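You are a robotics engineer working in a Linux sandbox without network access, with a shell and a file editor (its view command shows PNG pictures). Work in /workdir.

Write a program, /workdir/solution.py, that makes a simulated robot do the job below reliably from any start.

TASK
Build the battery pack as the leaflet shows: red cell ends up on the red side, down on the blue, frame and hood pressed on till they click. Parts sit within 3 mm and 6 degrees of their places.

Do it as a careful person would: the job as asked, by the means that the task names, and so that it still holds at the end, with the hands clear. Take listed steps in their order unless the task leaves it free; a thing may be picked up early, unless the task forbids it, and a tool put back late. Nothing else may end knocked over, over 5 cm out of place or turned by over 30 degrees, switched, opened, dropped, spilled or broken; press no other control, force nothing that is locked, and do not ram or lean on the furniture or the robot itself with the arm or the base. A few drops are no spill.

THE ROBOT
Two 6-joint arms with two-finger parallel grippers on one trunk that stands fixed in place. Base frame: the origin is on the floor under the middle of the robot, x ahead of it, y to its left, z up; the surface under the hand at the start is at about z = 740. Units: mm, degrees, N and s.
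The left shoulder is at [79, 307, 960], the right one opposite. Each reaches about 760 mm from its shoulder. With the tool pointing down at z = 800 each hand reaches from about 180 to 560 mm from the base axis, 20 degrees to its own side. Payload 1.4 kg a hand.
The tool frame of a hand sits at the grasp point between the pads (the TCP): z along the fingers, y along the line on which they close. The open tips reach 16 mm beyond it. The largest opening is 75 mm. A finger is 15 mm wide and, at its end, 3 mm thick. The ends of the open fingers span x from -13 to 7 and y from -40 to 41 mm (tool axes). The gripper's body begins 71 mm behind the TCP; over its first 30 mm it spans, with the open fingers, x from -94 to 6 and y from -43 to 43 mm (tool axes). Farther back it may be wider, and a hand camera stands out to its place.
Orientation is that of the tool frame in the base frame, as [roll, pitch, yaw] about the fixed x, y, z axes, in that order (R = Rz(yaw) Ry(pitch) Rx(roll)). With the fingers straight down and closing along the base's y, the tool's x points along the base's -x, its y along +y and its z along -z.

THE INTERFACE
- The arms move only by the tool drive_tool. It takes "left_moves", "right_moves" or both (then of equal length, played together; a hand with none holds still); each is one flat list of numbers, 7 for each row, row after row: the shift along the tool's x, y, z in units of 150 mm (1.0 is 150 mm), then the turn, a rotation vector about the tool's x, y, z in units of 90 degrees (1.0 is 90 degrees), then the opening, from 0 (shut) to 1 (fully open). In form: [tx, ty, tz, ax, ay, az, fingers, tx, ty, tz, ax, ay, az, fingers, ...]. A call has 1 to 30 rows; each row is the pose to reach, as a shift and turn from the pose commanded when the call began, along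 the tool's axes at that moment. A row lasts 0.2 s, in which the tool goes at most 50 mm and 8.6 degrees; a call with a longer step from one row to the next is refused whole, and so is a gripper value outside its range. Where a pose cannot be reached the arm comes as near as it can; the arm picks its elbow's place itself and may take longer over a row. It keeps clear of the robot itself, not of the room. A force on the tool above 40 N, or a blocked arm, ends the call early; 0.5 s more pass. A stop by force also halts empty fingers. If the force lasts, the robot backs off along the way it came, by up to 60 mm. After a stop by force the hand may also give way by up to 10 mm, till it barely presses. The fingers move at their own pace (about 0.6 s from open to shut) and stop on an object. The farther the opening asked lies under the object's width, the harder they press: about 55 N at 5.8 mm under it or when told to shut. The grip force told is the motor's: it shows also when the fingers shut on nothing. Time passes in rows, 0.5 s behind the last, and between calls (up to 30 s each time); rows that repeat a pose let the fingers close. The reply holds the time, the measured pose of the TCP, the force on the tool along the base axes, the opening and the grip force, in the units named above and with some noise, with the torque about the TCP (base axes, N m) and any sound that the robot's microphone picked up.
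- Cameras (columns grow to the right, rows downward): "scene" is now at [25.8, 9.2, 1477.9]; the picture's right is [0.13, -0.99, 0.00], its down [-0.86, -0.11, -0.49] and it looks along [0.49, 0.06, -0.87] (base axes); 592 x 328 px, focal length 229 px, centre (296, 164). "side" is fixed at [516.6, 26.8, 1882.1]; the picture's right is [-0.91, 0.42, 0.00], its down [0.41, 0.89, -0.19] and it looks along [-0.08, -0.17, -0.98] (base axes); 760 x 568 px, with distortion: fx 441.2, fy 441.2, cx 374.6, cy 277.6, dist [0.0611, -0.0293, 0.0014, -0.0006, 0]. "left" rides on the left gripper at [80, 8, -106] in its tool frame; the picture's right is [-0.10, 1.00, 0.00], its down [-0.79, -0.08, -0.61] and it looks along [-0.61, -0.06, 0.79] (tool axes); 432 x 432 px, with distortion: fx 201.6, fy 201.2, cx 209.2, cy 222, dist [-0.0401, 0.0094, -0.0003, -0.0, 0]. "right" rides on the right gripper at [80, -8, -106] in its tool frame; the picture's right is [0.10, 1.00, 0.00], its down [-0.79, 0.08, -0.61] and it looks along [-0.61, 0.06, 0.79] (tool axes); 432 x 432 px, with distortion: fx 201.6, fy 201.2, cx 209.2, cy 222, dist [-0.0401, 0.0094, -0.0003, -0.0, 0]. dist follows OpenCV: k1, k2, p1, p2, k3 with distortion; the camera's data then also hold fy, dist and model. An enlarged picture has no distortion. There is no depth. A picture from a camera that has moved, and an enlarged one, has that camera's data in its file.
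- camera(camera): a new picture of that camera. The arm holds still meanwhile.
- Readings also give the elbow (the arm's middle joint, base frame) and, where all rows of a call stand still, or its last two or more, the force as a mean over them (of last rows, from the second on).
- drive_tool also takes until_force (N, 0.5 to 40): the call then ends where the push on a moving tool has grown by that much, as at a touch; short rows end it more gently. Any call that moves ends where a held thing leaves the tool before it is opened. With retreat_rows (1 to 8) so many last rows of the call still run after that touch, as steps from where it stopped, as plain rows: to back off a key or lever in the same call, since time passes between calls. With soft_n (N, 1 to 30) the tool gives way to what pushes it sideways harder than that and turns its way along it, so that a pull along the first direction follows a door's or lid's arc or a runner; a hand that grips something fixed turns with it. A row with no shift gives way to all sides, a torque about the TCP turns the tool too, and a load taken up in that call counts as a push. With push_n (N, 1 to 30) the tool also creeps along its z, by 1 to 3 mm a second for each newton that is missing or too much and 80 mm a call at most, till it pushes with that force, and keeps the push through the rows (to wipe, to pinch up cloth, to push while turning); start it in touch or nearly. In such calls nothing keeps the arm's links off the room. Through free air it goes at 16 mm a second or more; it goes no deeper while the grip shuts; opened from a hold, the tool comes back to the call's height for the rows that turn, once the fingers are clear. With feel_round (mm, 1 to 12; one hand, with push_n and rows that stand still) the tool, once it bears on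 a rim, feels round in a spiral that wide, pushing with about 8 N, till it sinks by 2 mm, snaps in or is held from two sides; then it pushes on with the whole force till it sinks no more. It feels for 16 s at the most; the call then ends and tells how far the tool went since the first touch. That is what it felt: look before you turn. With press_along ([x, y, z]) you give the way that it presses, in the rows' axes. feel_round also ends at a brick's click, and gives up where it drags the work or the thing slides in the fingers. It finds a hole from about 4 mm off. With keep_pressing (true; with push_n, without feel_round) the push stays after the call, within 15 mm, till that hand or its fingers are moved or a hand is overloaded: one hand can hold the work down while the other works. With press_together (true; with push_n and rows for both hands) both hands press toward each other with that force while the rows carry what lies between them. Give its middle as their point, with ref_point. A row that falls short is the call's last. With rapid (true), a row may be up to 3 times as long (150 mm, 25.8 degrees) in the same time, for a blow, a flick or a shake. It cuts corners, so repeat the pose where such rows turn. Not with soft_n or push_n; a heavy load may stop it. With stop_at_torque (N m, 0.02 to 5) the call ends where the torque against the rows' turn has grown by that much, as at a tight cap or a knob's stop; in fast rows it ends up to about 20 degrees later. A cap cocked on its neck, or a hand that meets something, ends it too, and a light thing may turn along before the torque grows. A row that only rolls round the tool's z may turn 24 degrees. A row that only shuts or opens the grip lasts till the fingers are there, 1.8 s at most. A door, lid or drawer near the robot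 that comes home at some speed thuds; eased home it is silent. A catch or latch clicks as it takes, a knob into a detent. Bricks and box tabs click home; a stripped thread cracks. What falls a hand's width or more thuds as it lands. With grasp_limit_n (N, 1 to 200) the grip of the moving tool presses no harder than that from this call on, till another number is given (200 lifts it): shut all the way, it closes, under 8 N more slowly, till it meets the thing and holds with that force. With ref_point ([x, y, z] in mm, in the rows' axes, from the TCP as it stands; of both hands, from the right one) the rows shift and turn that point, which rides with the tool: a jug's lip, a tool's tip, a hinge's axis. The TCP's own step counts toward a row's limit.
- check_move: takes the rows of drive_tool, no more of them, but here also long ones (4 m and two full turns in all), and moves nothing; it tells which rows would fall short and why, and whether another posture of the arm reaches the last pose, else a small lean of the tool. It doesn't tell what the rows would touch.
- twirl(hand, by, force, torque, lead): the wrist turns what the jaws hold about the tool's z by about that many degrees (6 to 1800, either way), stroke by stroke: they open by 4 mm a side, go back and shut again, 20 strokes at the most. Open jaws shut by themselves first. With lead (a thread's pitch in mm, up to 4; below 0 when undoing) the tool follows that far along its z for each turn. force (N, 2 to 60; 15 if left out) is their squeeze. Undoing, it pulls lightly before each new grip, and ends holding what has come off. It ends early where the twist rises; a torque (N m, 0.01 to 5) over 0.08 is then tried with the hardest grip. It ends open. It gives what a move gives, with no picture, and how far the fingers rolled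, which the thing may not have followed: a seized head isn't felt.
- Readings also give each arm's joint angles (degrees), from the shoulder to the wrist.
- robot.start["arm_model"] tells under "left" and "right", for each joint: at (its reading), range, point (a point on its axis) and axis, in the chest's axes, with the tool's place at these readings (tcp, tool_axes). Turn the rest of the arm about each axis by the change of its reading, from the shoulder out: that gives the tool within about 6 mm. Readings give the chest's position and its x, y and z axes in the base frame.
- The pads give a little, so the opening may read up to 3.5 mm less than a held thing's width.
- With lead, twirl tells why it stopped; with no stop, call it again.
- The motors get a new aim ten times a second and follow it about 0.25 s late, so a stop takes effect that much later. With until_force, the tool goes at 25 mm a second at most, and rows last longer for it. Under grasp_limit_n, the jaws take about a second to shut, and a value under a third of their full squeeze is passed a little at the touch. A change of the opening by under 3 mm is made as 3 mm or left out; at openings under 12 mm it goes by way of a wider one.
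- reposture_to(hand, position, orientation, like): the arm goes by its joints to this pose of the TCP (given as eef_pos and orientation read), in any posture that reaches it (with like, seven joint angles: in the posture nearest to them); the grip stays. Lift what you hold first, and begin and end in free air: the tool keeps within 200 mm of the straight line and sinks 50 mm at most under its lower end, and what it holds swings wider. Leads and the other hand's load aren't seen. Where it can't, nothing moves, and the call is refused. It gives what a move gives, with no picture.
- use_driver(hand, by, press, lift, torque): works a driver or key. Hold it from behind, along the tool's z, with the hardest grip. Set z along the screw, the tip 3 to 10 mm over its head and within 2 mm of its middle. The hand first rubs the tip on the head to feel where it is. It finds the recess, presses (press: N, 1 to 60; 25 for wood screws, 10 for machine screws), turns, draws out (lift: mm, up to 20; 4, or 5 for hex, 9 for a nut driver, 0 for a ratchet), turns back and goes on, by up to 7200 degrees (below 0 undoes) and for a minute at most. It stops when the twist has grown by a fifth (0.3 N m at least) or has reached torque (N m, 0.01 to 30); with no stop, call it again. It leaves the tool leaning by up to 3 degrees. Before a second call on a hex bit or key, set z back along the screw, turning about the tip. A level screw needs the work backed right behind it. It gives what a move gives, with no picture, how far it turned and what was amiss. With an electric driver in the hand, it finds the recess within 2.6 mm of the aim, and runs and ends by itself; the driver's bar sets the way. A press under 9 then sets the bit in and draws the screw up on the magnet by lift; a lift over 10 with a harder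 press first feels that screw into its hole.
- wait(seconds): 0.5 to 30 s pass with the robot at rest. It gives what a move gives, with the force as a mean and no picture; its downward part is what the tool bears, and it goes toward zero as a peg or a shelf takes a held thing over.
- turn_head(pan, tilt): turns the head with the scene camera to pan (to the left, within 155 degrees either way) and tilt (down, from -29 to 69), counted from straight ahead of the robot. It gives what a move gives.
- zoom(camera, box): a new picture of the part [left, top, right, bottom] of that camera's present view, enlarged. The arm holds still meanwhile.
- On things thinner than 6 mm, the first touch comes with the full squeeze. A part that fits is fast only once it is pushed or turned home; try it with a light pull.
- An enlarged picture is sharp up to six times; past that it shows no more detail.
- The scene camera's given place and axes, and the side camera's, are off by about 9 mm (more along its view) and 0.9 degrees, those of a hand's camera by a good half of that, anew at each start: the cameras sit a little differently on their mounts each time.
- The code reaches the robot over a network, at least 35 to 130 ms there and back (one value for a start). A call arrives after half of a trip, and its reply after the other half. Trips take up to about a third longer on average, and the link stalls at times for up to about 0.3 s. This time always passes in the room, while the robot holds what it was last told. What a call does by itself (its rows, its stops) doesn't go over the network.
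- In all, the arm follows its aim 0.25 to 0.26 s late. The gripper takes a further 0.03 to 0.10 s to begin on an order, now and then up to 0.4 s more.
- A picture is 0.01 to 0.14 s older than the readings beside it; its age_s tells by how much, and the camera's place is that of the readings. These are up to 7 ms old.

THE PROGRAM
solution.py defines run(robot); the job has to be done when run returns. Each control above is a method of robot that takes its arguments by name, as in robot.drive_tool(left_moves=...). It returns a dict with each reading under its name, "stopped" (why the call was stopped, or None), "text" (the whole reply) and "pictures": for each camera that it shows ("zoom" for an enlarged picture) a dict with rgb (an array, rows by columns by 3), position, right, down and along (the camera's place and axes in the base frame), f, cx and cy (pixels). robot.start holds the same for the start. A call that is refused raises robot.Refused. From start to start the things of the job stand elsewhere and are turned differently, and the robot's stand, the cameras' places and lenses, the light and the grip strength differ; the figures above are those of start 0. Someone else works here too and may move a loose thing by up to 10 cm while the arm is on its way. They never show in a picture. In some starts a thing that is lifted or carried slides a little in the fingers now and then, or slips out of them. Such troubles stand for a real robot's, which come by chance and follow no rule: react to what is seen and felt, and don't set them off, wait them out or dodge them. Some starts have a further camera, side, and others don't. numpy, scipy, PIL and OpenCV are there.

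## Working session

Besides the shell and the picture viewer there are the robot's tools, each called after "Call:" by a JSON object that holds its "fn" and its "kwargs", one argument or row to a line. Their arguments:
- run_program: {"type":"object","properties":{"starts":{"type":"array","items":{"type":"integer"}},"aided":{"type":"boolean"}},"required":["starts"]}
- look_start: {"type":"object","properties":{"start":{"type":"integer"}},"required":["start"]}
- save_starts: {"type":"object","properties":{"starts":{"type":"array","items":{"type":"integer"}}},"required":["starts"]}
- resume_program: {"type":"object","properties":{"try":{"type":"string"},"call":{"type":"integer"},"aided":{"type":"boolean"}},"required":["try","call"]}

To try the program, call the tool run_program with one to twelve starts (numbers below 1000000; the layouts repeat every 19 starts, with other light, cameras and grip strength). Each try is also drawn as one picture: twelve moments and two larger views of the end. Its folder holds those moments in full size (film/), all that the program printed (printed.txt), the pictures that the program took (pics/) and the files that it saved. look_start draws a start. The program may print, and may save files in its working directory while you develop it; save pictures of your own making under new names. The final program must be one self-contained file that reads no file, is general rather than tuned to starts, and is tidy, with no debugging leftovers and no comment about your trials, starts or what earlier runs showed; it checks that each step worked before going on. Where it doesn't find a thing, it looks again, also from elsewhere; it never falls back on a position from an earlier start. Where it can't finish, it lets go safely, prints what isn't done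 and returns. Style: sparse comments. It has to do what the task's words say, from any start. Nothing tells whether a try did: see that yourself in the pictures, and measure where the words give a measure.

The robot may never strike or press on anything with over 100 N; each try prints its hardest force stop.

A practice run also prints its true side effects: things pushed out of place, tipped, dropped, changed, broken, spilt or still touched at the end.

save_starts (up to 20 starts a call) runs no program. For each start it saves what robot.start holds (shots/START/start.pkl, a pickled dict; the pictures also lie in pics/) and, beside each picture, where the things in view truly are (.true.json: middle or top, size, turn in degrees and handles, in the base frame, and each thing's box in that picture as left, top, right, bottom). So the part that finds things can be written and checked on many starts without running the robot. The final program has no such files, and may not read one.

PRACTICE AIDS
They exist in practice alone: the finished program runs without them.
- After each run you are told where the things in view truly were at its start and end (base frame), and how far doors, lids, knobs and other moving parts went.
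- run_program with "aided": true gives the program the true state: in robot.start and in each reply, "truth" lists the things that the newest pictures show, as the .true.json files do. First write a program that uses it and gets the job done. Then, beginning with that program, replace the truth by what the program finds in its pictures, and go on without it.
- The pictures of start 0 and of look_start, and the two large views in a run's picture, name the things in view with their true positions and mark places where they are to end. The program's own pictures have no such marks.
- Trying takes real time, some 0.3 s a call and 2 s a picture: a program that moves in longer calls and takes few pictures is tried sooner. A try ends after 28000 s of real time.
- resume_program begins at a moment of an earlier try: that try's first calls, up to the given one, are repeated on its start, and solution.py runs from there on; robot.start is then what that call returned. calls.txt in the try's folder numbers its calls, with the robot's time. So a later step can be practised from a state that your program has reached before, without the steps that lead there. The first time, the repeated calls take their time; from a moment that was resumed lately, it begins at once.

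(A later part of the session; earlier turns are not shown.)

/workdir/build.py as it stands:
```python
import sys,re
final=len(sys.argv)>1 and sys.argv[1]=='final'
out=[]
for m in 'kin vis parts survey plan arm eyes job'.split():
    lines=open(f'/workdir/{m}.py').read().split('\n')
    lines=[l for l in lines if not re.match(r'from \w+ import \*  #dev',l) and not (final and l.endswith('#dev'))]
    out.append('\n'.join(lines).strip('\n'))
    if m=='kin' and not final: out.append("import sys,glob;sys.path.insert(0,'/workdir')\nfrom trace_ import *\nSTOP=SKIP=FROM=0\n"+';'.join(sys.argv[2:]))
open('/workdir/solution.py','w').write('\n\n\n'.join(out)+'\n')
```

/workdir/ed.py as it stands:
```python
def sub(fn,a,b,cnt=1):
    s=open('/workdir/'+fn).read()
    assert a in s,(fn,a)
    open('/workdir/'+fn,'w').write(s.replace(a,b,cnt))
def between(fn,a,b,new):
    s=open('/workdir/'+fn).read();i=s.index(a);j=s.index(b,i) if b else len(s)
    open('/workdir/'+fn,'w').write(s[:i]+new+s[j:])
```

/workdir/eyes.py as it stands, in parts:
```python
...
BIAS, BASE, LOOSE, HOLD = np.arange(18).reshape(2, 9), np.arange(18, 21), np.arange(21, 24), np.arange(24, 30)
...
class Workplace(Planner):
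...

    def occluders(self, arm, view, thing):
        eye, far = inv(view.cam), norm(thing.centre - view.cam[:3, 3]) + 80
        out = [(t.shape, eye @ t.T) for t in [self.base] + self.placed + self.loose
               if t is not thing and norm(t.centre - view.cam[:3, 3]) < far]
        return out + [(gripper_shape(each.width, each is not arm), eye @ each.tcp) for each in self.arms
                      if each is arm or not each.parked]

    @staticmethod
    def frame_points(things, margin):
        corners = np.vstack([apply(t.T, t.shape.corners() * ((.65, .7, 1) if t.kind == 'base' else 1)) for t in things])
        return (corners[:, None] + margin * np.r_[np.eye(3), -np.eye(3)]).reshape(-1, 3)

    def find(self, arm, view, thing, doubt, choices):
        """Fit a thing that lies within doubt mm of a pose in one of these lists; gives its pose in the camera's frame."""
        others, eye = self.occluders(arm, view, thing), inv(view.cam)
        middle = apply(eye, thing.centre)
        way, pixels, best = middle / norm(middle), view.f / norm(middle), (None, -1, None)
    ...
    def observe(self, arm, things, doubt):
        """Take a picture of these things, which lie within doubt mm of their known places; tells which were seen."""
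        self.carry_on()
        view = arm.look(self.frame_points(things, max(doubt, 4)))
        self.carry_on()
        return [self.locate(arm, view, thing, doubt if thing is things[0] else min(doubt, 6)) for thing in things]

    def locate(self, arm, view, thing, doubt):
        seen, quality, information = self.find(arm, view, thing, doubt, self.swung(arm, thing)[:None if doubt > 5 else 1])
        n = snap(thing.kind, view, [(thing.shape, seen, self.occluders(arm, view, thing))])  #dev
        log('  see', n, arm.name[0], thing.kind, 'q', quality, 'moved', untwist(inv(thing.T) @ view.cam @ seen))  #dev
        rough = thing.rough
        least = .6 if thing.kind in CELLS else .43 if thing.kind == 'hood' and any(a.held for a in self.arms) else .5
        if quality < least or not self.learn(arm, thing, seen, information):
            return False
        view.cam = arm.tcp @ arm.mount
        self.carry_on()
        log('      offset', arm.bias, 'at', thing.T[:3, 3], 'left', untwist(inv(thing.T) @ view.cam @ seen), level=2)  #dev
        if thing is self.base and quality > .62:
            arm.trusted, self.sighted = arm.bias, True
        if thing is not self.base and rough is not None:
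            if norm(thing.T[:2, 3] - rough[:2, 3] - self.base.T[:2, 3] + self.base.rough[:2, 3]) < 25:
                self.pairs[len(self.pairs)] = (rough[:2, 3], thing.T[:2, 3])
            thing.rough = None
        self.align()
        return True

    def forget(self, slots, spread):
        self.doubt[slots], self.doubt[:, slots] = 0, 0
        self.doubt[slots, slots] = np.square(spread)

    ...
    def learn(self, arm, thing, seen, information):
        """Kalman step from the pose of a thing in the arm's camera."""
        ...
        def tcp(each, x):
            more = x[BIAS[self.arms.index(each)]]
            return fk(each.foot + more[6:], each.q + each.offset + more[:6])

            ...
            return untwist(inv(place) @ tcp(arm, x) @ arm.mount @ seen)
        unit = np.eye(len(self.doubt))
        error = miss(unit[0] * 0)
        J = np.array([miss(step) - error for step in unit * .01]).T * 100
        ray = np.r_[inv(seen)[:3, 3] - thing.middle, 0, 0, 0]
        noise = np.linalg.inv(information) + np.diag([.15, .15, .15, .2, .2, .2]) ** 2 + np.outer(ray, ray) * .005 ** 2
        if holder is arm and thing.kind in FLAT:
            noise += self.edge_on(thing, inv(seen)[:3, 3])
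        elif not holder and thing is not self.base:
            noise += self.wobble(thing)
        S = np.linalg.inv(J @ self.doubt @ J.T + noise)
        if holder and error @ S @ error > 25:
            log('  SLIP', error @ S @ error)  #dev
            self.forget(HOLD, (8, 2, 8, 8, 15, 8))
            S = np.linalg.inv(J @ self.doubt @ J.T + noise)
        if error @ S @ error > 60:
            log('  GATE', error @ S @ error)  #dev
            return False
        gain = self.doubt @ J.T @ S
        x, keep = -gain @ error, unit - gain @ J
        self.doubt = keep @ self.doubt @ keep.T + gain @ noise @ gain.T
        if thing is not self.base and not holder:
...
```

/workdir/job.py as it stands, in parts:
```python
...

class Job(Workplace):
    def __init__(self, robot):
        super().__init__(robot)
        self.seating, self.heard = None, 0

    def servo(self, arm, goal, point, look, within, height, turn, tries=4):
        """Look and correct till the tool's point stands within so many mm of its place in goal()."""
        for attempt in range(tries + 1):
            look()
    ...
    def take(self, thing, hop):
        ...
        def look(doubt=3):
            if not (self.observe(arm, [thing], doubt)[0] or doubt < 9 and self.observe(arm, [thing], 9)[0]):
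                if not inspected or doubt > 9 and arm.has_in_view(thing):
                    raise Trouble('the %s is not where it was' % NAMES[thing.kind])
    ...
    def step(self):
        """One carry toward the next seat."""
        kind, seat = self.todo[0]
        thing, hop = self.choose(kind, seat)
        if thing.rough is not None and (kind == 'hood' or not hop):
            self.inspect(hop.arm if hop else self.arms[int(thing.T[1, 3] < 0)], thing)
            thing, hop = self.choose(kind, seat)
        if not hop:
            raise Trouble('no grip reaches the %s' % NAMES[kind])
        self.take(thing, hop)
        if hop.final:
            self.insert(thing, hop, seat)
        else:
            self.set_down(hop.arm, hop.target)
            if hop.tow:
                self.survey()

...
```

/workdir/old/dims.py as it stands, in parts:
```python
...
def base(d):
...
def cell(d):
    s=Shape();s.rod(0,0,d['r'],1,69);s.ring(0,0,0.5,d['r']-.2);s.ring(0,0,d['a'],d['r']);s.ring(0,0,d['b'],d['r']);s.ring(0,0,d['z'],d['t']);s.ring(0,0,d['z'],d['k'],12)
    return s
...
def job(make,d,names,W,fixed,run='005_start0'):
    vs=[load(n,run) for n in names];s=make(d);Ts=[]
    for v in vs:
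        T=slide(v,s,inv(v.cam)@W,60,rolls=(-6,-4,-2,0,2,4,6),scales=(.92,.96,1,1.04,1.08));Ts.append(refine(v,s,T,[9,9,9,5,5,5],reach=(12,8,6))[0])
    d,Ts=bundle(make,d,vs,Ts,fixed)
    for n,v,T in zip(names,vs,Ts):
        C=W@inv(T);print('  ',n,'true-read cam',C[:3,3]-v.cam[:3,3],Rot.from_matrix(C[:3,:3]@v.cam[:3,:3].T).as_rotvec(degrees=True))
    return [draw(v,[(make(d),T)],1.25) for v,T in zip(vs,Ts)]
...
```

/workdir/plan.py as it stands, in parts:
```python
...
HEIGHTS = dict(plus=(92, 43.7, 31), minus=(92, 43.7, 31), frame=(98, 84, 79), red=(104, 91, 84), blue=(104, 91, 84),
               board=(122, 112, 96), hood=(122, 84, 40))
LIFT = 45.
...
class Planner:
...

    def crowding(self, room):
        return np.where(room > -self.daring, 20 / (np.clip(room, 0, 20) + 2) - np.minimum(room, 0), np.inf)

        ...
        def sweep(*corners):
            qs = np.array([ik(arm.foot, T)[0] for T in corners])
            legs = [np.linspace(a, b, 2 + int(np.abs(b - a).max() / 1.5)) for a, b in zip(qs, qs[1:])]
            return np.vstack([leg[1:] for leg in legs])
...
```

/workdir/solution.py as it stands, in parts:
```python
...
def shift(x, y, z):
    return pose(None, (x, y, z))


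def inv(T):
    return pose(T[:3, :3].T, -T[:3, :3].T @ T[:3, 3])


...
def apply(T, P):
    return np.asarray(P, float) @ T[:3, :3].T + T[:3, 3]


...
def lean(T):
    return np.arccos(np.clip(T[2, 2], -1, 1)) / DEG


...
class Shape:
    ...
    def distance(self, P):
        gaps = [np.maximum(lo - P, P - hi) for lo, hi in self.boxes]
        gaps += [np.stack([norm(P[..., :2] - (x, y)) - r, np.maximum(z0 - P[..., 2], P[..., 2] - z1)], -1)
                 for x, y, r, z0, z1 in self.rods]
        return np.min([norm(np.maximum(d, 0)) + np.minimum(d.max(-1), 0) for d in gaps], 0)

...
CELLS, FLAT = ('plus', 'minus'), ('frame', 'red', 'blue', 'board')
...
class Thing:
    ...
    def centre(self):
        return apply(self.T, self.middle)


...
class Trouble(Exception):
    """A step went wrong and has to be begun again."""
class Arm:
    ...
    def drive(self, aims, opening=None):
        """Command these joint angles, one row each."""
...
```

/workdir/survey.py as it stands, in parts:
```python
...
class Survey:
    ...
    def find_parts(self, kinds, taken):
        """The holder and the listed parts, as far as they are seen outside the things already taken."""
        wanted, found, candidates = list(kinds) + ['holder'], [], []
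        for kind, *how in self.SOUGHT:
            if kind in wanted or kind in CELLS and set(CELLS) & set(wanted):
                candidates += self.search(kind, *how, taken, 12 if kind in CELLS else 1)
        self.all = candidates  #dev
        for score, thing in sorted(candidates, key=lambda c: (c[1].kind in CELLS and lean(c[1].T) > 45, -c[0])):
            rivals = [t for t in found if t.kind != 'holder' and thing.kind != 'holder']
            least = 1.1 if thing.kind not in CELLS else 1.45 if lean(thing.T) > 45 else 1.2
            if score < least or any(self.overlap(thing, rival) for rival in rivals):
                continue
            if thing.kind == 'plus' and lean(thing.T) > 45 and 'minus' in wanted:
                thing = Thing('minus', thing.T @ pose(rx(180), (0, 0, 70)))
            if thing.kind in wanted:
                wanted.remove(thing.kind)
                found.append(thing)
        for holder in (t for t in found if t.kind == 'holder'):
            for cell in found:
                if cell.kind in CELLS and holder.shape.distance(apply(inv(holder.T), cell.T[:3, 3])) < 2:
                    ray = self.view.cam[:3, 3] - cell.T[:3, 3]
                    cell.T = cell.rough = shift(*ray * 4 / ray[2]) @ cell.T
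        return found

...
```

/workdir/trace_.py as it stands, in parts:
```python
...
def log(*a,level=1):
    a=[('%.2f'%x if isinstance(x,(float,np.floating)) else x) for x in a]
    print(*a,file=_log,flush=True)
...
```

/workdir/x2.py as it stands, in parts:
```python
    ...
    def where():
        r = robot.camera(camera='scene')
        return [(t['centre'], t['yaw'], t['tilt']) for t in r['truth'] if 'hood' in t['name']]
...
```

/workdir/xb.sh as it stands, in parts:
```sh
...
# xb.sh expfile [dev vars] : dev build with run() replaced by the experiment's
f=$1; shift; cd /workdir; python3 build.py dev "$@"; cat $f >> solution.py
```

```bash
cd /workdir && cat > e3.py <<'E'
from ed import *
sub('eyes.py','''        least = .6 if thing.kind in CELLS else .43 if thing.kind == 'hood' and any(a.held for a in self.arms) else .5
        if quality < least or not self.learn(arm, thing, seen, information):
            return False
''','''        if quality < (.6 if thing.kind in CELLS else .42 if thing.kind == 'hood' else .5):
            return False
        place = view.cam @ seen
        propped = apply(place, thing.middle)[2] - thing.centre[2] > 9 or lean(place @ inv(thing.T)) > 8
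        if propped and quality > .66 and thing in self.loose and not any(each.held is thing for each in self.arms):
            log('  PROPPED')  #dev
            thing.T, thing.rough = place, None
            return True
        if not self.learn(arm, thing, seen, information):
            return False
''')
sub('eyes.py','''        elif not holder and thing is not self.base:''','''        elif holder is arm and thing.kind == 'hood':
            noise += np.diag([1, .3, 3, .5, .5, 2.5]) ** 2  # its walls' inner edges show through
        elif not holder and thing is not self.base:''')
sub('eyes.py',"self.forget(HOLD, (8, 2, 8, 8, 15, 8))","self.forget(HOLD, (8, 1, 8, 1.5, 15, 1.5) if thing.kind == 'hood' else (8, 2, 8, 8, 15, 8))")
sub('plan.py',"return np.where(room > -self.daring, 20 / (np.clip(room, 0, 20) + 2) - np.minimum(room, 0), np.inf)","return np.where(room > 0, 20 / (np.clip(room, 0, 20) + 2), np.inf)")
sub('plan.py',"    def crowding(self, room):","    @staticmethod\n    def crowding(room):")
sub('survey.py','''                if cell.kind in CELLS and holder.shape.distance(apply(inv(holder.T), cell.T[:3, 3])) < 2:
                    ray = self.view.cam[:3, 3] - cell.T[:3, 3]
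                    cell.T = cell.rough = shift(*ray * 4 / ray[2]) @ cell.T
''','''                ray = self.view.cam[:3, 3] - thing.centre
                T = shift(*ray * (4 if thing.kind in CELLS and lean(thing.T) < 45 else 22) / ray[2]) @ thing.T
                if thing is not holder and holder.shape.distance(apply(inv(holder.T) @ T, thing.middle) * (1, 1, 0)) <= 0:
                    thing.T = thing.rough = T
''')
sub('survey.py',"            for cell in found:\n","            for thing in found:\n")
sub('job.py','''            if not (self.observe(arm, [thing], doubt)[0] or doubt < 9 and self.observe(arm, [thing], 9)[0]):''',
'''            if not any(self.observe(arm, [thing], within)[0] for within in (doubt, 2 * doubt + 3)):''')
sub('job.py','''        if hop.final:
            self.insert''','''        if DROP.get(kind, 0) > 0 and not hop.tow and len(self.todo) not in DROPPED:  #dev
            DROP[kind] -= 1; DROPPED.append(len(self.todo)); force_drop(self, hop, seat)  #dev
        if hop.final:
            self.insert''')
sub('job.py','''class Job(Workplace):''','''def force_drop(job, hop, seat):  #dev
    arm, rng = hop.arm, np.random.default_rng(int(abs(job.base.T[0, 3] * 1000)) + len(job.todo))  #dev
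    goal = (job.base.T @ shift(0, 0, HEIGHTS[arm.held.kind][0] - HEIGHTS[arm.held.kind][2]) @ inv(job.base.T) if hop.final else shift(0, 0, LIFT)) @ hop.target @ arm.hold  #dev
    path = job.path(arm, goal); k = max(2, int(len(path) * rng.uniform(*DROPAT)))  #dev
    qs = path[:k] - arm.offset; step = max(1, len(qs) // 8); arm.sweep(path[:max(1, k - 3 * step)])  #dev
    log('FORCED DROP at', arm.tcp[:3, 3])  #dev
    arm.drive(list(qs[max(1, k - 3 * step)::step]) + [qs[-1]] * 2, arm.width + 9); arm.width = 0  #dev
    raise Trouble('forced drop')  #dev
class Job(Workplace):''')
sub('build.py',"STOP=SKIP=FROM=0\\n","STOP=SKIP=FROM=0;DROP={};DROPPED=[];DROPAT=(.3,.8)\\n")
E
python3 e3.py && python3 ts.py runs/006_* 2>&1 | tail -13; python3 build.py dev STOP=5 "DROP=dict(minus=2,plus=2)" && python3 -m pyflakes solution.py | grep -v "may be undefined"
```

```text
19 13 10s [-8.  1.] mi:2(6,9) mi:2(6,9) mi:2(6,8) | rej [('mi', 0, 1.5), ('mi', 0, 1.5)]
20 13 10s [-1. -2.] mi:2(6,9) mi:1(6,9) mi:2(6,9) | rej [('mi', 0, 1.5), ('mi', 0, 1.5)]
21 13 9s [5. 7.] mi:6(6,9) mi:5(6,10) mi:7(6,9) ho:7(5,7) | rej [('mi', 0, 1.5), ('pl', 89, 1.4)]
22 13 9s [10. -5.] mi:3(6,10) mi:2(6,10) mi:1(6,10) | rej [('mi', 0, 1.6), ('mi', 0, 1.6), ('mi', 0, 1.6), ('pl', 89, 1.4), ('pl', 89, 1.4)]
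23 13 9s [-2.  7.] mi:3(6,10) mi:4(6,10) mi:5(6,10) | rej [('mi', 0, 1.6), ('mi', 0, 1.6), ('pl', 89, 1.3), ('pl', 89, 1.4)]
24 13 11s [ 2. 17.] mi:7(6,10) mi:5(6,10) mi:6(6,10) | rej [('mi', 0, 1.4), ('pl', 90, 1.3)]
25 13 9s [11.  7.] mi:1(6,10) mi:1(6,9) mi:1(6,9) | rej [('mi', 0, 1.5), ('pl', 89, 1.3)]
26 13 11s [ 8. 10.] mi:6(6,10) mi:9(6,10) mi:5(6,10) | rej [('mi', 0, 1.6)]
27 13 11s [-12. -15.] bl!!:18(7,10) mi:7(6,10) mi:6(6,10) mi:9(6,10) | rej [('pl', 90, 1.4)]
28 13 10s [  6. -12.] mi:5(6,10) mi:4(6,10) mi:5(6,10) | rej [('mi', 0, 1.6)]
29 13 11s [29.  2.] mi:11(6,10) mi:7(6,9) mi:10(7,8) | rej [('mi', 0, 1.5), ('mi', 0, 1.5), ('pl', 89, 1.3)]
30 13 9s [ 8. -2.] mi:8(6,9) mi:5(6,9) mi:6(7,8) | rej [('mi', 0, 1.5), ('pl', 90, 1.4)]
python3.13: No module named pyflakes
```

```bash
cd /workdir && wc -l *.py && ls runs | tail -20
```

```text
   219 arm.py
    10 bd.py
     9 build.py
    28 cal.py
    15 cal2.py
    14 cal3.py
     8 d.py
    29 dev.py
   264 e1.py
   133 e2.py
    47 e3.py
     7 ed.py
   300 eyes.py
    26 gd.py
    19 gd2.py
    27 gd3.py
     6 hl.py
    10 hl2.py
   374 job.py
   121 kin.py
     8 lagd.py
    10 lay.py
    12 mont.py
   182 parts.py
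     9 pl.py
   385 plan.py
     7 qd.py
    18 sm.py
  1999 solution.py
   172 survey.py
    10 t11.py
     5 t12.py
    15 tc.py
    18 th.py
    13 th2.py
    32 tp.py
    14 trace_.py
    11 ts.py
   243 vis.py
    14 x1.py
    26 x2.py
    22 x3.py
    12 x4.py
    19 x5.py
    14 xbegin.py
  4936 total
028_start10
029_start0
029_start1
030_start14
031_start33
031_start34
031_start35
031_start36
031_start37
031_start39
031_start44
031_start49
032_start33
032_start34
032_start35
032_start36
032_start37
032_start39
032_start44
032_start49
```

```bash
cd /workdir && cat job.py
```

```text
from eyes import *  #dev

WITHIN = dict(plus=1.1, minus=1.1, frame=.9, red=.7, blue=.7, board=.9, hood=.8)
# Where the fingertips press on a part: height over its underside, and their opening.
PRESSES = dict(plus=(70, 6), minus=(70, 6), frame=(12, 23), red=(8, 70), blue=(8, 70), board=(18.8, 3), hood=(83, 60))
SNAPPING = ('frame', 'hood')
PATIENCE = 14


def force_drop(job, hop, seat):  #dev
    arm, rng = hop.arm, np.random.default_rng(int(abs(job.base.T[0, 3] * 1000)) + len(job.todo))  #dev
    goal = (job.base.T @ shift(0, 0, HEIGHTS[arm.held.kind][0] - HEIGHTS[arm.held.kind][2]) @ inv(job.base.T) if hop.final else shift(0, 0, LIFT)) @ hop.target @ arm.hold  #dev
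    path = job.path(arm, goal); k = max(2, int(len(path) * rng.uniform(*DROPAT)))  #dev
    qs = path[:k] - arm.offset; step = max(1, len(qs) // 8); arm.sweep(path[:max(1, k - 3 * step)])  #dev
    log('FORCED DROP at', arm.tcp[:3, 3])  #dev
    arm.drive(list(qs[max(1, k - 3 * step)::step]) + [qs[-1]] * 2, arm.width + 9); arm.width = 0  #dev
    raise Trouble('forced drop')  #dev
class Job(Workplace):
    def __init__(self, robot):
        super().__init__(robot)
        self.seating, self.heard = None, 0

    def servo(self, arm, goal, point, look, within, height, turn, tries=4):
        """Look and correct till the tool's point stands within so many mm of its place in goal()."""
        for attempt in range(tries + 1):
            look()
            error = apply(goal(), point()) - apply(arm.tcp, point())
            twisted = norm(untwist(inv(arm.tcp) @ goal())[3:])
            log('   servo', error, twisted)  #dev
            if norm(error[:2]) < within * (1 + .1 * attempt) and abs(error[2]) < 1.3 * height and twisted < 1.7 * turn:
                return
            if attempt >= 2 and norm(error) > 8:
                raise Trouble('something is in the way of the %s hand' % arm.name)
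            if attempt < tries:
                arm.nudge(goal(), point(), height, turn)

    def check_hold(self, arm):
        if not any(self.observe(arm, [arm.held], doubt)[0] for doubt in (6, 16)):
            raise Trouble('the %s does not sit in the fingers' % NAMES[arm.held.kind])

    def inspect(self, arm, thing):
        """Look at a thing on the bench from some way off; tells whether that could be done."""
        T = self.overlook(arm, thing.centre)
        if T is not None:
            self.travel(arm, T, 75)
            if thing.kind == 'hood':
                self.find_handle(arm, thing)
            if not self.observe(arm, [thing], 18)[0]:
                raise Trouble('the %s is not where it was' % NAMES[thing.kind])
        return T is not None

    def take(self, thing, hop):
        arm = hop.arm
        log('TAKE', thing.kind, arm.name, 'final' if hop.final else 'tow' if hop.tow else 'stage', 'q', ik(arm.foot, hop.source @ hop.grip)[0], 'cost', hop.cost, now)  #dev
        turn = inv(thing.T) @ hop.source
        inspected = thing.kind == 'hood' and thing.rough is None

        def goal(up, out=1):
            return shift(0, 0, up) @ thing.T @ turn @ shift(*hop.entry * out) @ hop.grip

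        def look(doubt=3):
            if not any(self.observe(arm, [thing], within)[0] for within in (doubt, 2 * doubt + 3)):
                if not inspected or doubt > 9 and arm.has_in_view(thing):
                    raise Trouble('the %s is not where it was' % NAMES[thing.kind])
        self.travel(arm, goal(LIFT), hop.gap)
        look(12 if inspected else 18)
        for up in (22, 0) if hop.entry.any() else (22,):
            arm.glide(goal(up), 6)
            self.servo(arm, lambda: goal(up), lambda: PAD[1], look, 2, 3, 1.5)
        arm.hop = hop
        arm.glide(goal(0, 0), 4)
        self.servo(arm, lambda: goal(0, 0), lambda: PAD[1], look, 1.4, .7 if thing.kind == 'frame' else 1.3, 1.2)
        thing.T = hop.source = thing.T @ turn
        arm.hold = inv(thing.T) @ arm.tcp
        arm.set_fingers(0)
        log('  gripped', arm.width, hop.width)  #dev
        if not -min(4, hop.width * .45) < arm.width - hop.width + 1 < 4 + 2 * hop.tow:
            raise Trouble('the fingers missed the %s' % NAMES[thing.kind])
        arm.held, arm.hold, arm.gripped = thing, drooped(arm.hold) if hop.tow else inv(thing.T) @ arm.tcp, arm.width
        self.forget(HOLD, (2, 2, 2, 2, 3, 2))
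        arm.rise(LIFT)
        if not hop.tow:
            self.check_hold(arm)

    def watch(self, arm, height):
        """Bring the arm to where its camera sees the top of the pack; gives the arm, or None."""
        T = self.beside(arm, self.vantage, apply(self.base.T, (0, 0, height)))
        if T is None:
            return None
        if norm(T[:3, 3] - arm.tcp[:3, 3]) > 40:
            self.move(arm, T, 75)
            log('WATCH', inv(self.base.T) @ arm.tcp @ arm.mount[:, 3], arm.q)  #dev
        return arm if self.observe(arm, [self.base], 14)[0] else None

    def look_at_pack(self, arm, watcher, doubt=3):
        base, held = self.observe(arm, [self.base, arm.held], doubt) if arm.held.kind != 'hood' else (False, False)
        if not held:
            self.check_hold(arm)
        if not (watcher and all(self.observe(watcher, [self.base, arm.held], doubt)) or base):
            if doubt > 14:
                raise Trouble('the base is not seen')
            self.look_at_pack(arm, watcher, 20)

    def let_go(self, arm, opening):
        hop, arm.held, arm.hop = arm.hop, None, None
        arm.set_fingers(opening)
        if hop.entry.any():
            arm.glide(arm.tcp @ shift(*hop.grip[:3, :3].T @ hop.entry), 4, free=False)
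        arm.rise(30)

    def set_down(self, arm, target):
        thing = arm.held
        if arm.hop.tow:
            return self.end_tow(arm, target)
        self.travel(arm, shift(0, 0, LIFT) @ target @ arm.hold)
        if arm.hold is not arm.hop.grip:
            self.observe(arm, [thing], 8)
        arm.glide(shift(0, 0, 8) @ target @ arm.hold, 6)
        arm.glide(shift(0, 0, -3) @ target @ arm.hold, 2, free=False)
        arm.push(1, inv(arm.hold)[:3, 3])
        self.carry_on()
        log('  down', untwist(inv(target) @ thing.T), arm.width)  #dev
        thing.T = shift(*(thing.T - target)[:2, 3], 0) @ target
        self.let_go(arm, arm.hop.gap)
        self.observe(arm, [thing], 10)

    def end_tow(self, arm, target):
        """The hood hangs askew: ease the grip when its low edge touches, and lay it down."""
        T = target @ arm.hop.grip
        low = apply(T @ inv(arm.hold), grid(*arm.held.shape.boxes[-1].T))[:, 2].min()
        self.travel(arm, shift(0, 0, LIFT) @ T)
        arm.glide(shift(0, 0, np.clip(TABLE - low - 4, 0, 30)) @ T, 4, free=False)
        arm.held.T, arm.held = target, None
        arm.set_fingers(arm.width + 6)
        arm.glide(T, 3, free=False)
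        self.let_go(arm, arm.hop.gap)

    def engaged(self, arm):
        """Whether the held part has entered the pack's guides. Drawn out again, it might lift the base with it."""
        (_, mouth, release), seat = HEIGHTS[arm.held.kind], self.todo[0][1]
        place = (inv(self.base.T) @ arm.tcp @ inv(arm.hold))[:3, 3]
        return place[2] < release + min((mouth - release) * .55, 8) and norm(place[:2] - seat[:2, 3]) < 8

    def release(self, arm):
        self.loose.remove(arm.held)
        self.placed.append(arm.held)
        self.let_go(arm, arm.width + 8)

    def insert(self, thing, hop, seat):
        arm, (hover, mouth, release) = hop.arm, HEIGHTS[thing.kind]
        within_pack = inv(self.base.T) @ hop.target
        cell = thing.kind in CELLS
        aside = np.array([np.sign(seat[0, 3]) * 2.5 * cell, 0])

        def goal(z, off):
            return self.base.T @ shift(*off, z - release) @ within_pack @ arm.hold

        def point():
            return inv(arm.hold)[:3, 3]

        def height():
            return apply(inv(self.base.T) @ arm.tcp, point())[2]

        def poised(off):
            return shift(*arm.downhill(point())[0] * -np.clip(height() - mouth, 2.5, 4.5)) @ goal(mouth, off)

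        def look(doubt=3):
            self.look_at_pack(arm, watcher, doubt)

        def is_in():
            look()
            log('  inserted', untwist(inv(self.base.T @ within_pack) @ thing.T), arm.force)  #dev
            return self.engaged(arm)
        log('INSERT', thing.kind, 'q', ik(arm.foot, goal(mouth, aside))[0], now)  #dev
        self.travel(arm, goal(hover, aside))
        self.seating, self.heard = thing, self.clicks()
        watcher = None if cell else self.watch(self.other(arm), mouth)
        look(14)
        last = goal(release, (0, 0))[None]
        if arm.reach(last)[1][0] < 2 or self.clearance(arm, last, np.array([arm.width + 4]), thing, False)[0] < -2.5:
            raise Trouble('the %s has shifted too far in the fingers' % NAMES[thing.kind])
        for z in (hover - 3, mouth + 11) if hover - mouth > 20 else ():
            arm.glide(goal(z, aside), 5, free=z > mouth + 11)
            self.servo(arm, lambda: goal(z, aside), point, look, 1.8, 2.5, .8, 0 if cell and z < hover - 3 else 3)
        for off in ((0, 0), (0, 0), (.7, 0), (-.7, 0), (0, .7), (0, -.7)):
            arm.glide(poised(off), 3)
            self.servo(arm, lambda: poised(off), point, look, WITHIN[thing.kind], 1.2, .6, 7)
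            arm.sink(point(), height() - mouth + 3)
            log('  sunk', height() - mouth)  #dev
            if mouth - release > 10:
                arm.glide(goal(release, off), 3, free=False)
            for force in (1, 2.5):
                if height() > release + 2:
                    arm.push(force, point())
            if is_in():
                self.release(arm)
                return self.settle(watcher or arm)
            arm.glide(goal(mouth + 7, off), 4, free=False)
            look()
        raise Trouble('the %s does not go in' % NAMES[thing.kind])

    def misfit(self, arm, thing, seat):
        """Pose of a part against its seat, or None if it is not seen there."""
        thing.T, most = self.base.T @ seat, HEIGHTS[thing.kind][1] - seat[2, 3] + 2
        view = arm.look(self.frame_points([self.base, thing], 8))
        self.locate(arm, view, self.base, 5)
        seen, quality, _ = self.find(arm, view, thing, 2.5, [[shift(0, 0, z) @ thing.T for z in np.arange(0, most, 2.5)]])
        n = snap('seated', view, [(thing.shape, seen, self.occluders(arm, view, thing))])  #dev
        error = untwist(inv(thing.T) @ view.cam @ seen)
        log('  seated', n, thing.kind, quality, error)  #dev
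        return error if quality > .35 else None

    def press(self, thing, proud, forces):
        """Press on a part with the fingertips, with these forces in turn till it clicks; gives the arm that did it."""
        top, width = PRESSES[thing.kind]
        yaw = np.arctan2(self.base.T[1, 0], self.base.T[0, 0]) / DEG
        swings = range(-60, 61, 10) if thing.kind in CELLS else (0,) if thing.kind in ('red', 'blue') else (-10, 0, 10)
        cost, arm, T = self.fingertips(thing, apply(thing.T, (0, 0, top + proud)), yaw + np.array(swings), width)
        if np.isinf(cost):
            raise Trouble('no hand reaches the %s to press it' % NAMES[thing.kind])
        T = inv(self.base.T) @ T

        def goal(up):
            return self.base.T @ shift(0, 0, up) @ T

        def look(doubt=3):
            self.observe(arm, [self.base], doubt)
        log('PRESS', thing.kind, arm.name, ik(arm.foot, goal(0))[0], now)  #dev
        thing.T = shift(0, 0, proud) @ thing.T
        self.travel(arm, goal(25), width)
        look(8)
        arm.glide(goal(6), 4)
        self.servo(arm, lambda: goal(6), lambda: PAD[1], look, 2, 2.5, 1.5, 3)
        arm.glide(goal(0), 3, free=False)
        for force in forces:
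            if self.clicks() == self.heard:
                try:
                    arm.push(force, PAD[1])
                except Trouble:
                    break
        arm.rise(27)
        return arm

    def clicks(self):
        return sum(arm.clicks for arm in self.arms)

    def settle(self, eye):
        """Press the part that was let go over the pack home where it needs that, and see that it sits."""
        thing, seat = self.seating, self.todo[0][1]
        for attempt in range(5):
            error = self.misfit(eye, thing, seat)
            if error is None:
                break
            if abs(error[2]) < 1.8 and (thing.kind not in SNAPPING or self.clicks() > self.heard or attempt > 2 and error[2] < .8):
                if thing.kind in CELLS or thing.kind == 'frame':
                    self.base.shape = self.base.shape.joined(thing.shape, seat[:3, 3])
                    self.placed.remove(thing)
                self.seating = None
                self.todo.pop(0)
                return
            if attempt == 4:
                break
            forces = (2, 18, 25) if attempt == 0 else (2, 25 + 3.5 * attempt)
            eye = self.press(thing, max(error[2], 0), forces if thing.kind in SNAPPING else (3 + 2 * attempt,))
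            if thing.kind not in CELLS:
                eye = self.watch(self.other(eye), HEIGHTS[thing.kind][1]) or self.watch(eye, HEIGHTS[thing.kind][1]) or eye
        raise Trouble('the %s does not sit in its place' % NAMES[thing.kind])

    def choose(self, kind, seat):
        """The part to fetch next and its first carry."""
        things = [t for t in self.loose if t.kind == kind]
        if not things:
            raise Trouble('the %s is not seen' % NAMES[kind])
        for depth, self.daring in ((0, 0), (2, 0), (2, 3.5)):
            hops = [(t, self.plan(t, seat, depth)) for t in things]
            hops = [(t, hop) for t, hop in hops if hop]
            if hops:
                return min(hops, key=lambda c: c[1].cost + 1.5 * c[1].arm.parked)
        return things[0], None

    def step(self):
        """One carry toward the next seat."""
        kind, seat = self.todo[0]
        thing, hop = self.choose(kind, seat)
        if thing.rough is not None and (kind == 'hood' or not hop):
            self.inspect(hop.arm if hop else self.arms[int(thing.T[1, 3] < 0)], thing)
            thing, hop = self.choose(kind, seat)
        if not hop:
            raise Trouble('no grip reaches the %s' % NAMES[kind])
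        self.take(thing, hop)
        if DROP.get(kind, 0) > 0 and not hop.tow and len(self.todo) not in DROPPED:  #dev
            DROP[kind] -= 1; DROPPED.append(len(self.todo)); force_drop(self, hop, seat)  #dev
        if hop.final:
            self.insert(thing, hop, seat)
        else:
            self.set_down(hop.arm, hop.target)
            if hop.tow:
                self.survey()

    def withdraw(self):
        """Lift the hands clear, put down what they hold, and park them."""
        for arm in self.arms:
            if arm.held and arm.width < .5 * arm.gripped:
                self.loose.remove(arm.held)
                self.placed += [arm.held] if self.seating else []
                arm.held = None
            if arm.held and self.seating and self.engaged(arm):
                self.release(arm)
            elif arm.hop and not arm.held:
                self.let_go(arm, arm.hop.gap)
            elif self.base and not arm.parked and arm.tcp[2, 3] < TABLE + 190:
                arm.rise(35)
        for arm in sorted(self.arms, key=lambda each: not each.held):
            if arm.held:
                self.seating = None
                self.set_down(arm, self.way_down(arm))
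            self.park(arm)

    def regroup(self):
        """From any state: hands out of the way, and a fresh look at everything."""
        self.withdraw()
        self.survey()
        if not self.base:
            raise Trouble('the base is not seen')
        for arm in self.arms:
            if not (arm.calibrated and self.sighted):
                self.calibrate(arm)
        if not self.sighted:
            raise Trouble('the hand cameras do not see the base')
        if self.seating:
            kind, eye = self.seating.kind, self.arms[int(self.base.T[1, 3] < 0)]
            if sum(t.kind == kind for t in self.loose) < sum(wanted == kind for wanted, _ in self.todo):
                return self.settle(self.watch(eye, HEIGHTS[kind][1]) or eye)
            self.placed.remove(self.seating)
            self.seating = None

    def build(self):
        skipped, self.todo = self.todo[:SKIP], self.todo[SKIP:]  #dev
        if FROM:  #dev
            S = Survey(View(stitch(*pickle.load(open('/workdir/runs/%s/survey0.pkl' % FROM, 'rb')))))  #dev
            self.base, self.walls, self.bench = S.find_base(), S.walls, cv2.convexHull(S.xy[S.bench].astype(np.float32))  #dev
        for kind, seat in skipped:  #dev
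            if kind in CELLS or kind == 'frame': self.base.shape = self.base.shape.joined(SHAPES[kind], seat[:3, 3])  #dev
            else: self.placed.append(Thing(kind, self.base.T @ seat))  #dev
        lost, moves = True, 0
        while self.todo and moves < PATIENCE:
            left = len(self.todo)
            if left <= STOP: break  #dev
            try:
                if lost:
                    self.regroup()
                lost = False
                if len(self.todo) == left:
                    self.step()
            except (Trouble, self.robot.Refused) as trouble:
                log('TROUBLE', trouble, now)  #dev
                lost = True
                for arm in self.arms:
                    arm.shunned += [] if arm.parked else [arm.tcp]
            moves += 1
            if len(self.todo) < left:
                moves = 0
                for arm in self.arms:
                    arm.shunned = []
        try:
            self.withdraw()
        except (Trouble, self.robot.Refused) as trouble:
            print('Setback:', trouble)
        log('END', len(self.todo), now, time.time() - T0)  #dev
        print('Not done: ' + ', '.join(NAMES[kind] for kind, _ in self.todo) if self.todo else 'The pack is built.')


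def run(robot):
    Job(robot).build()
```

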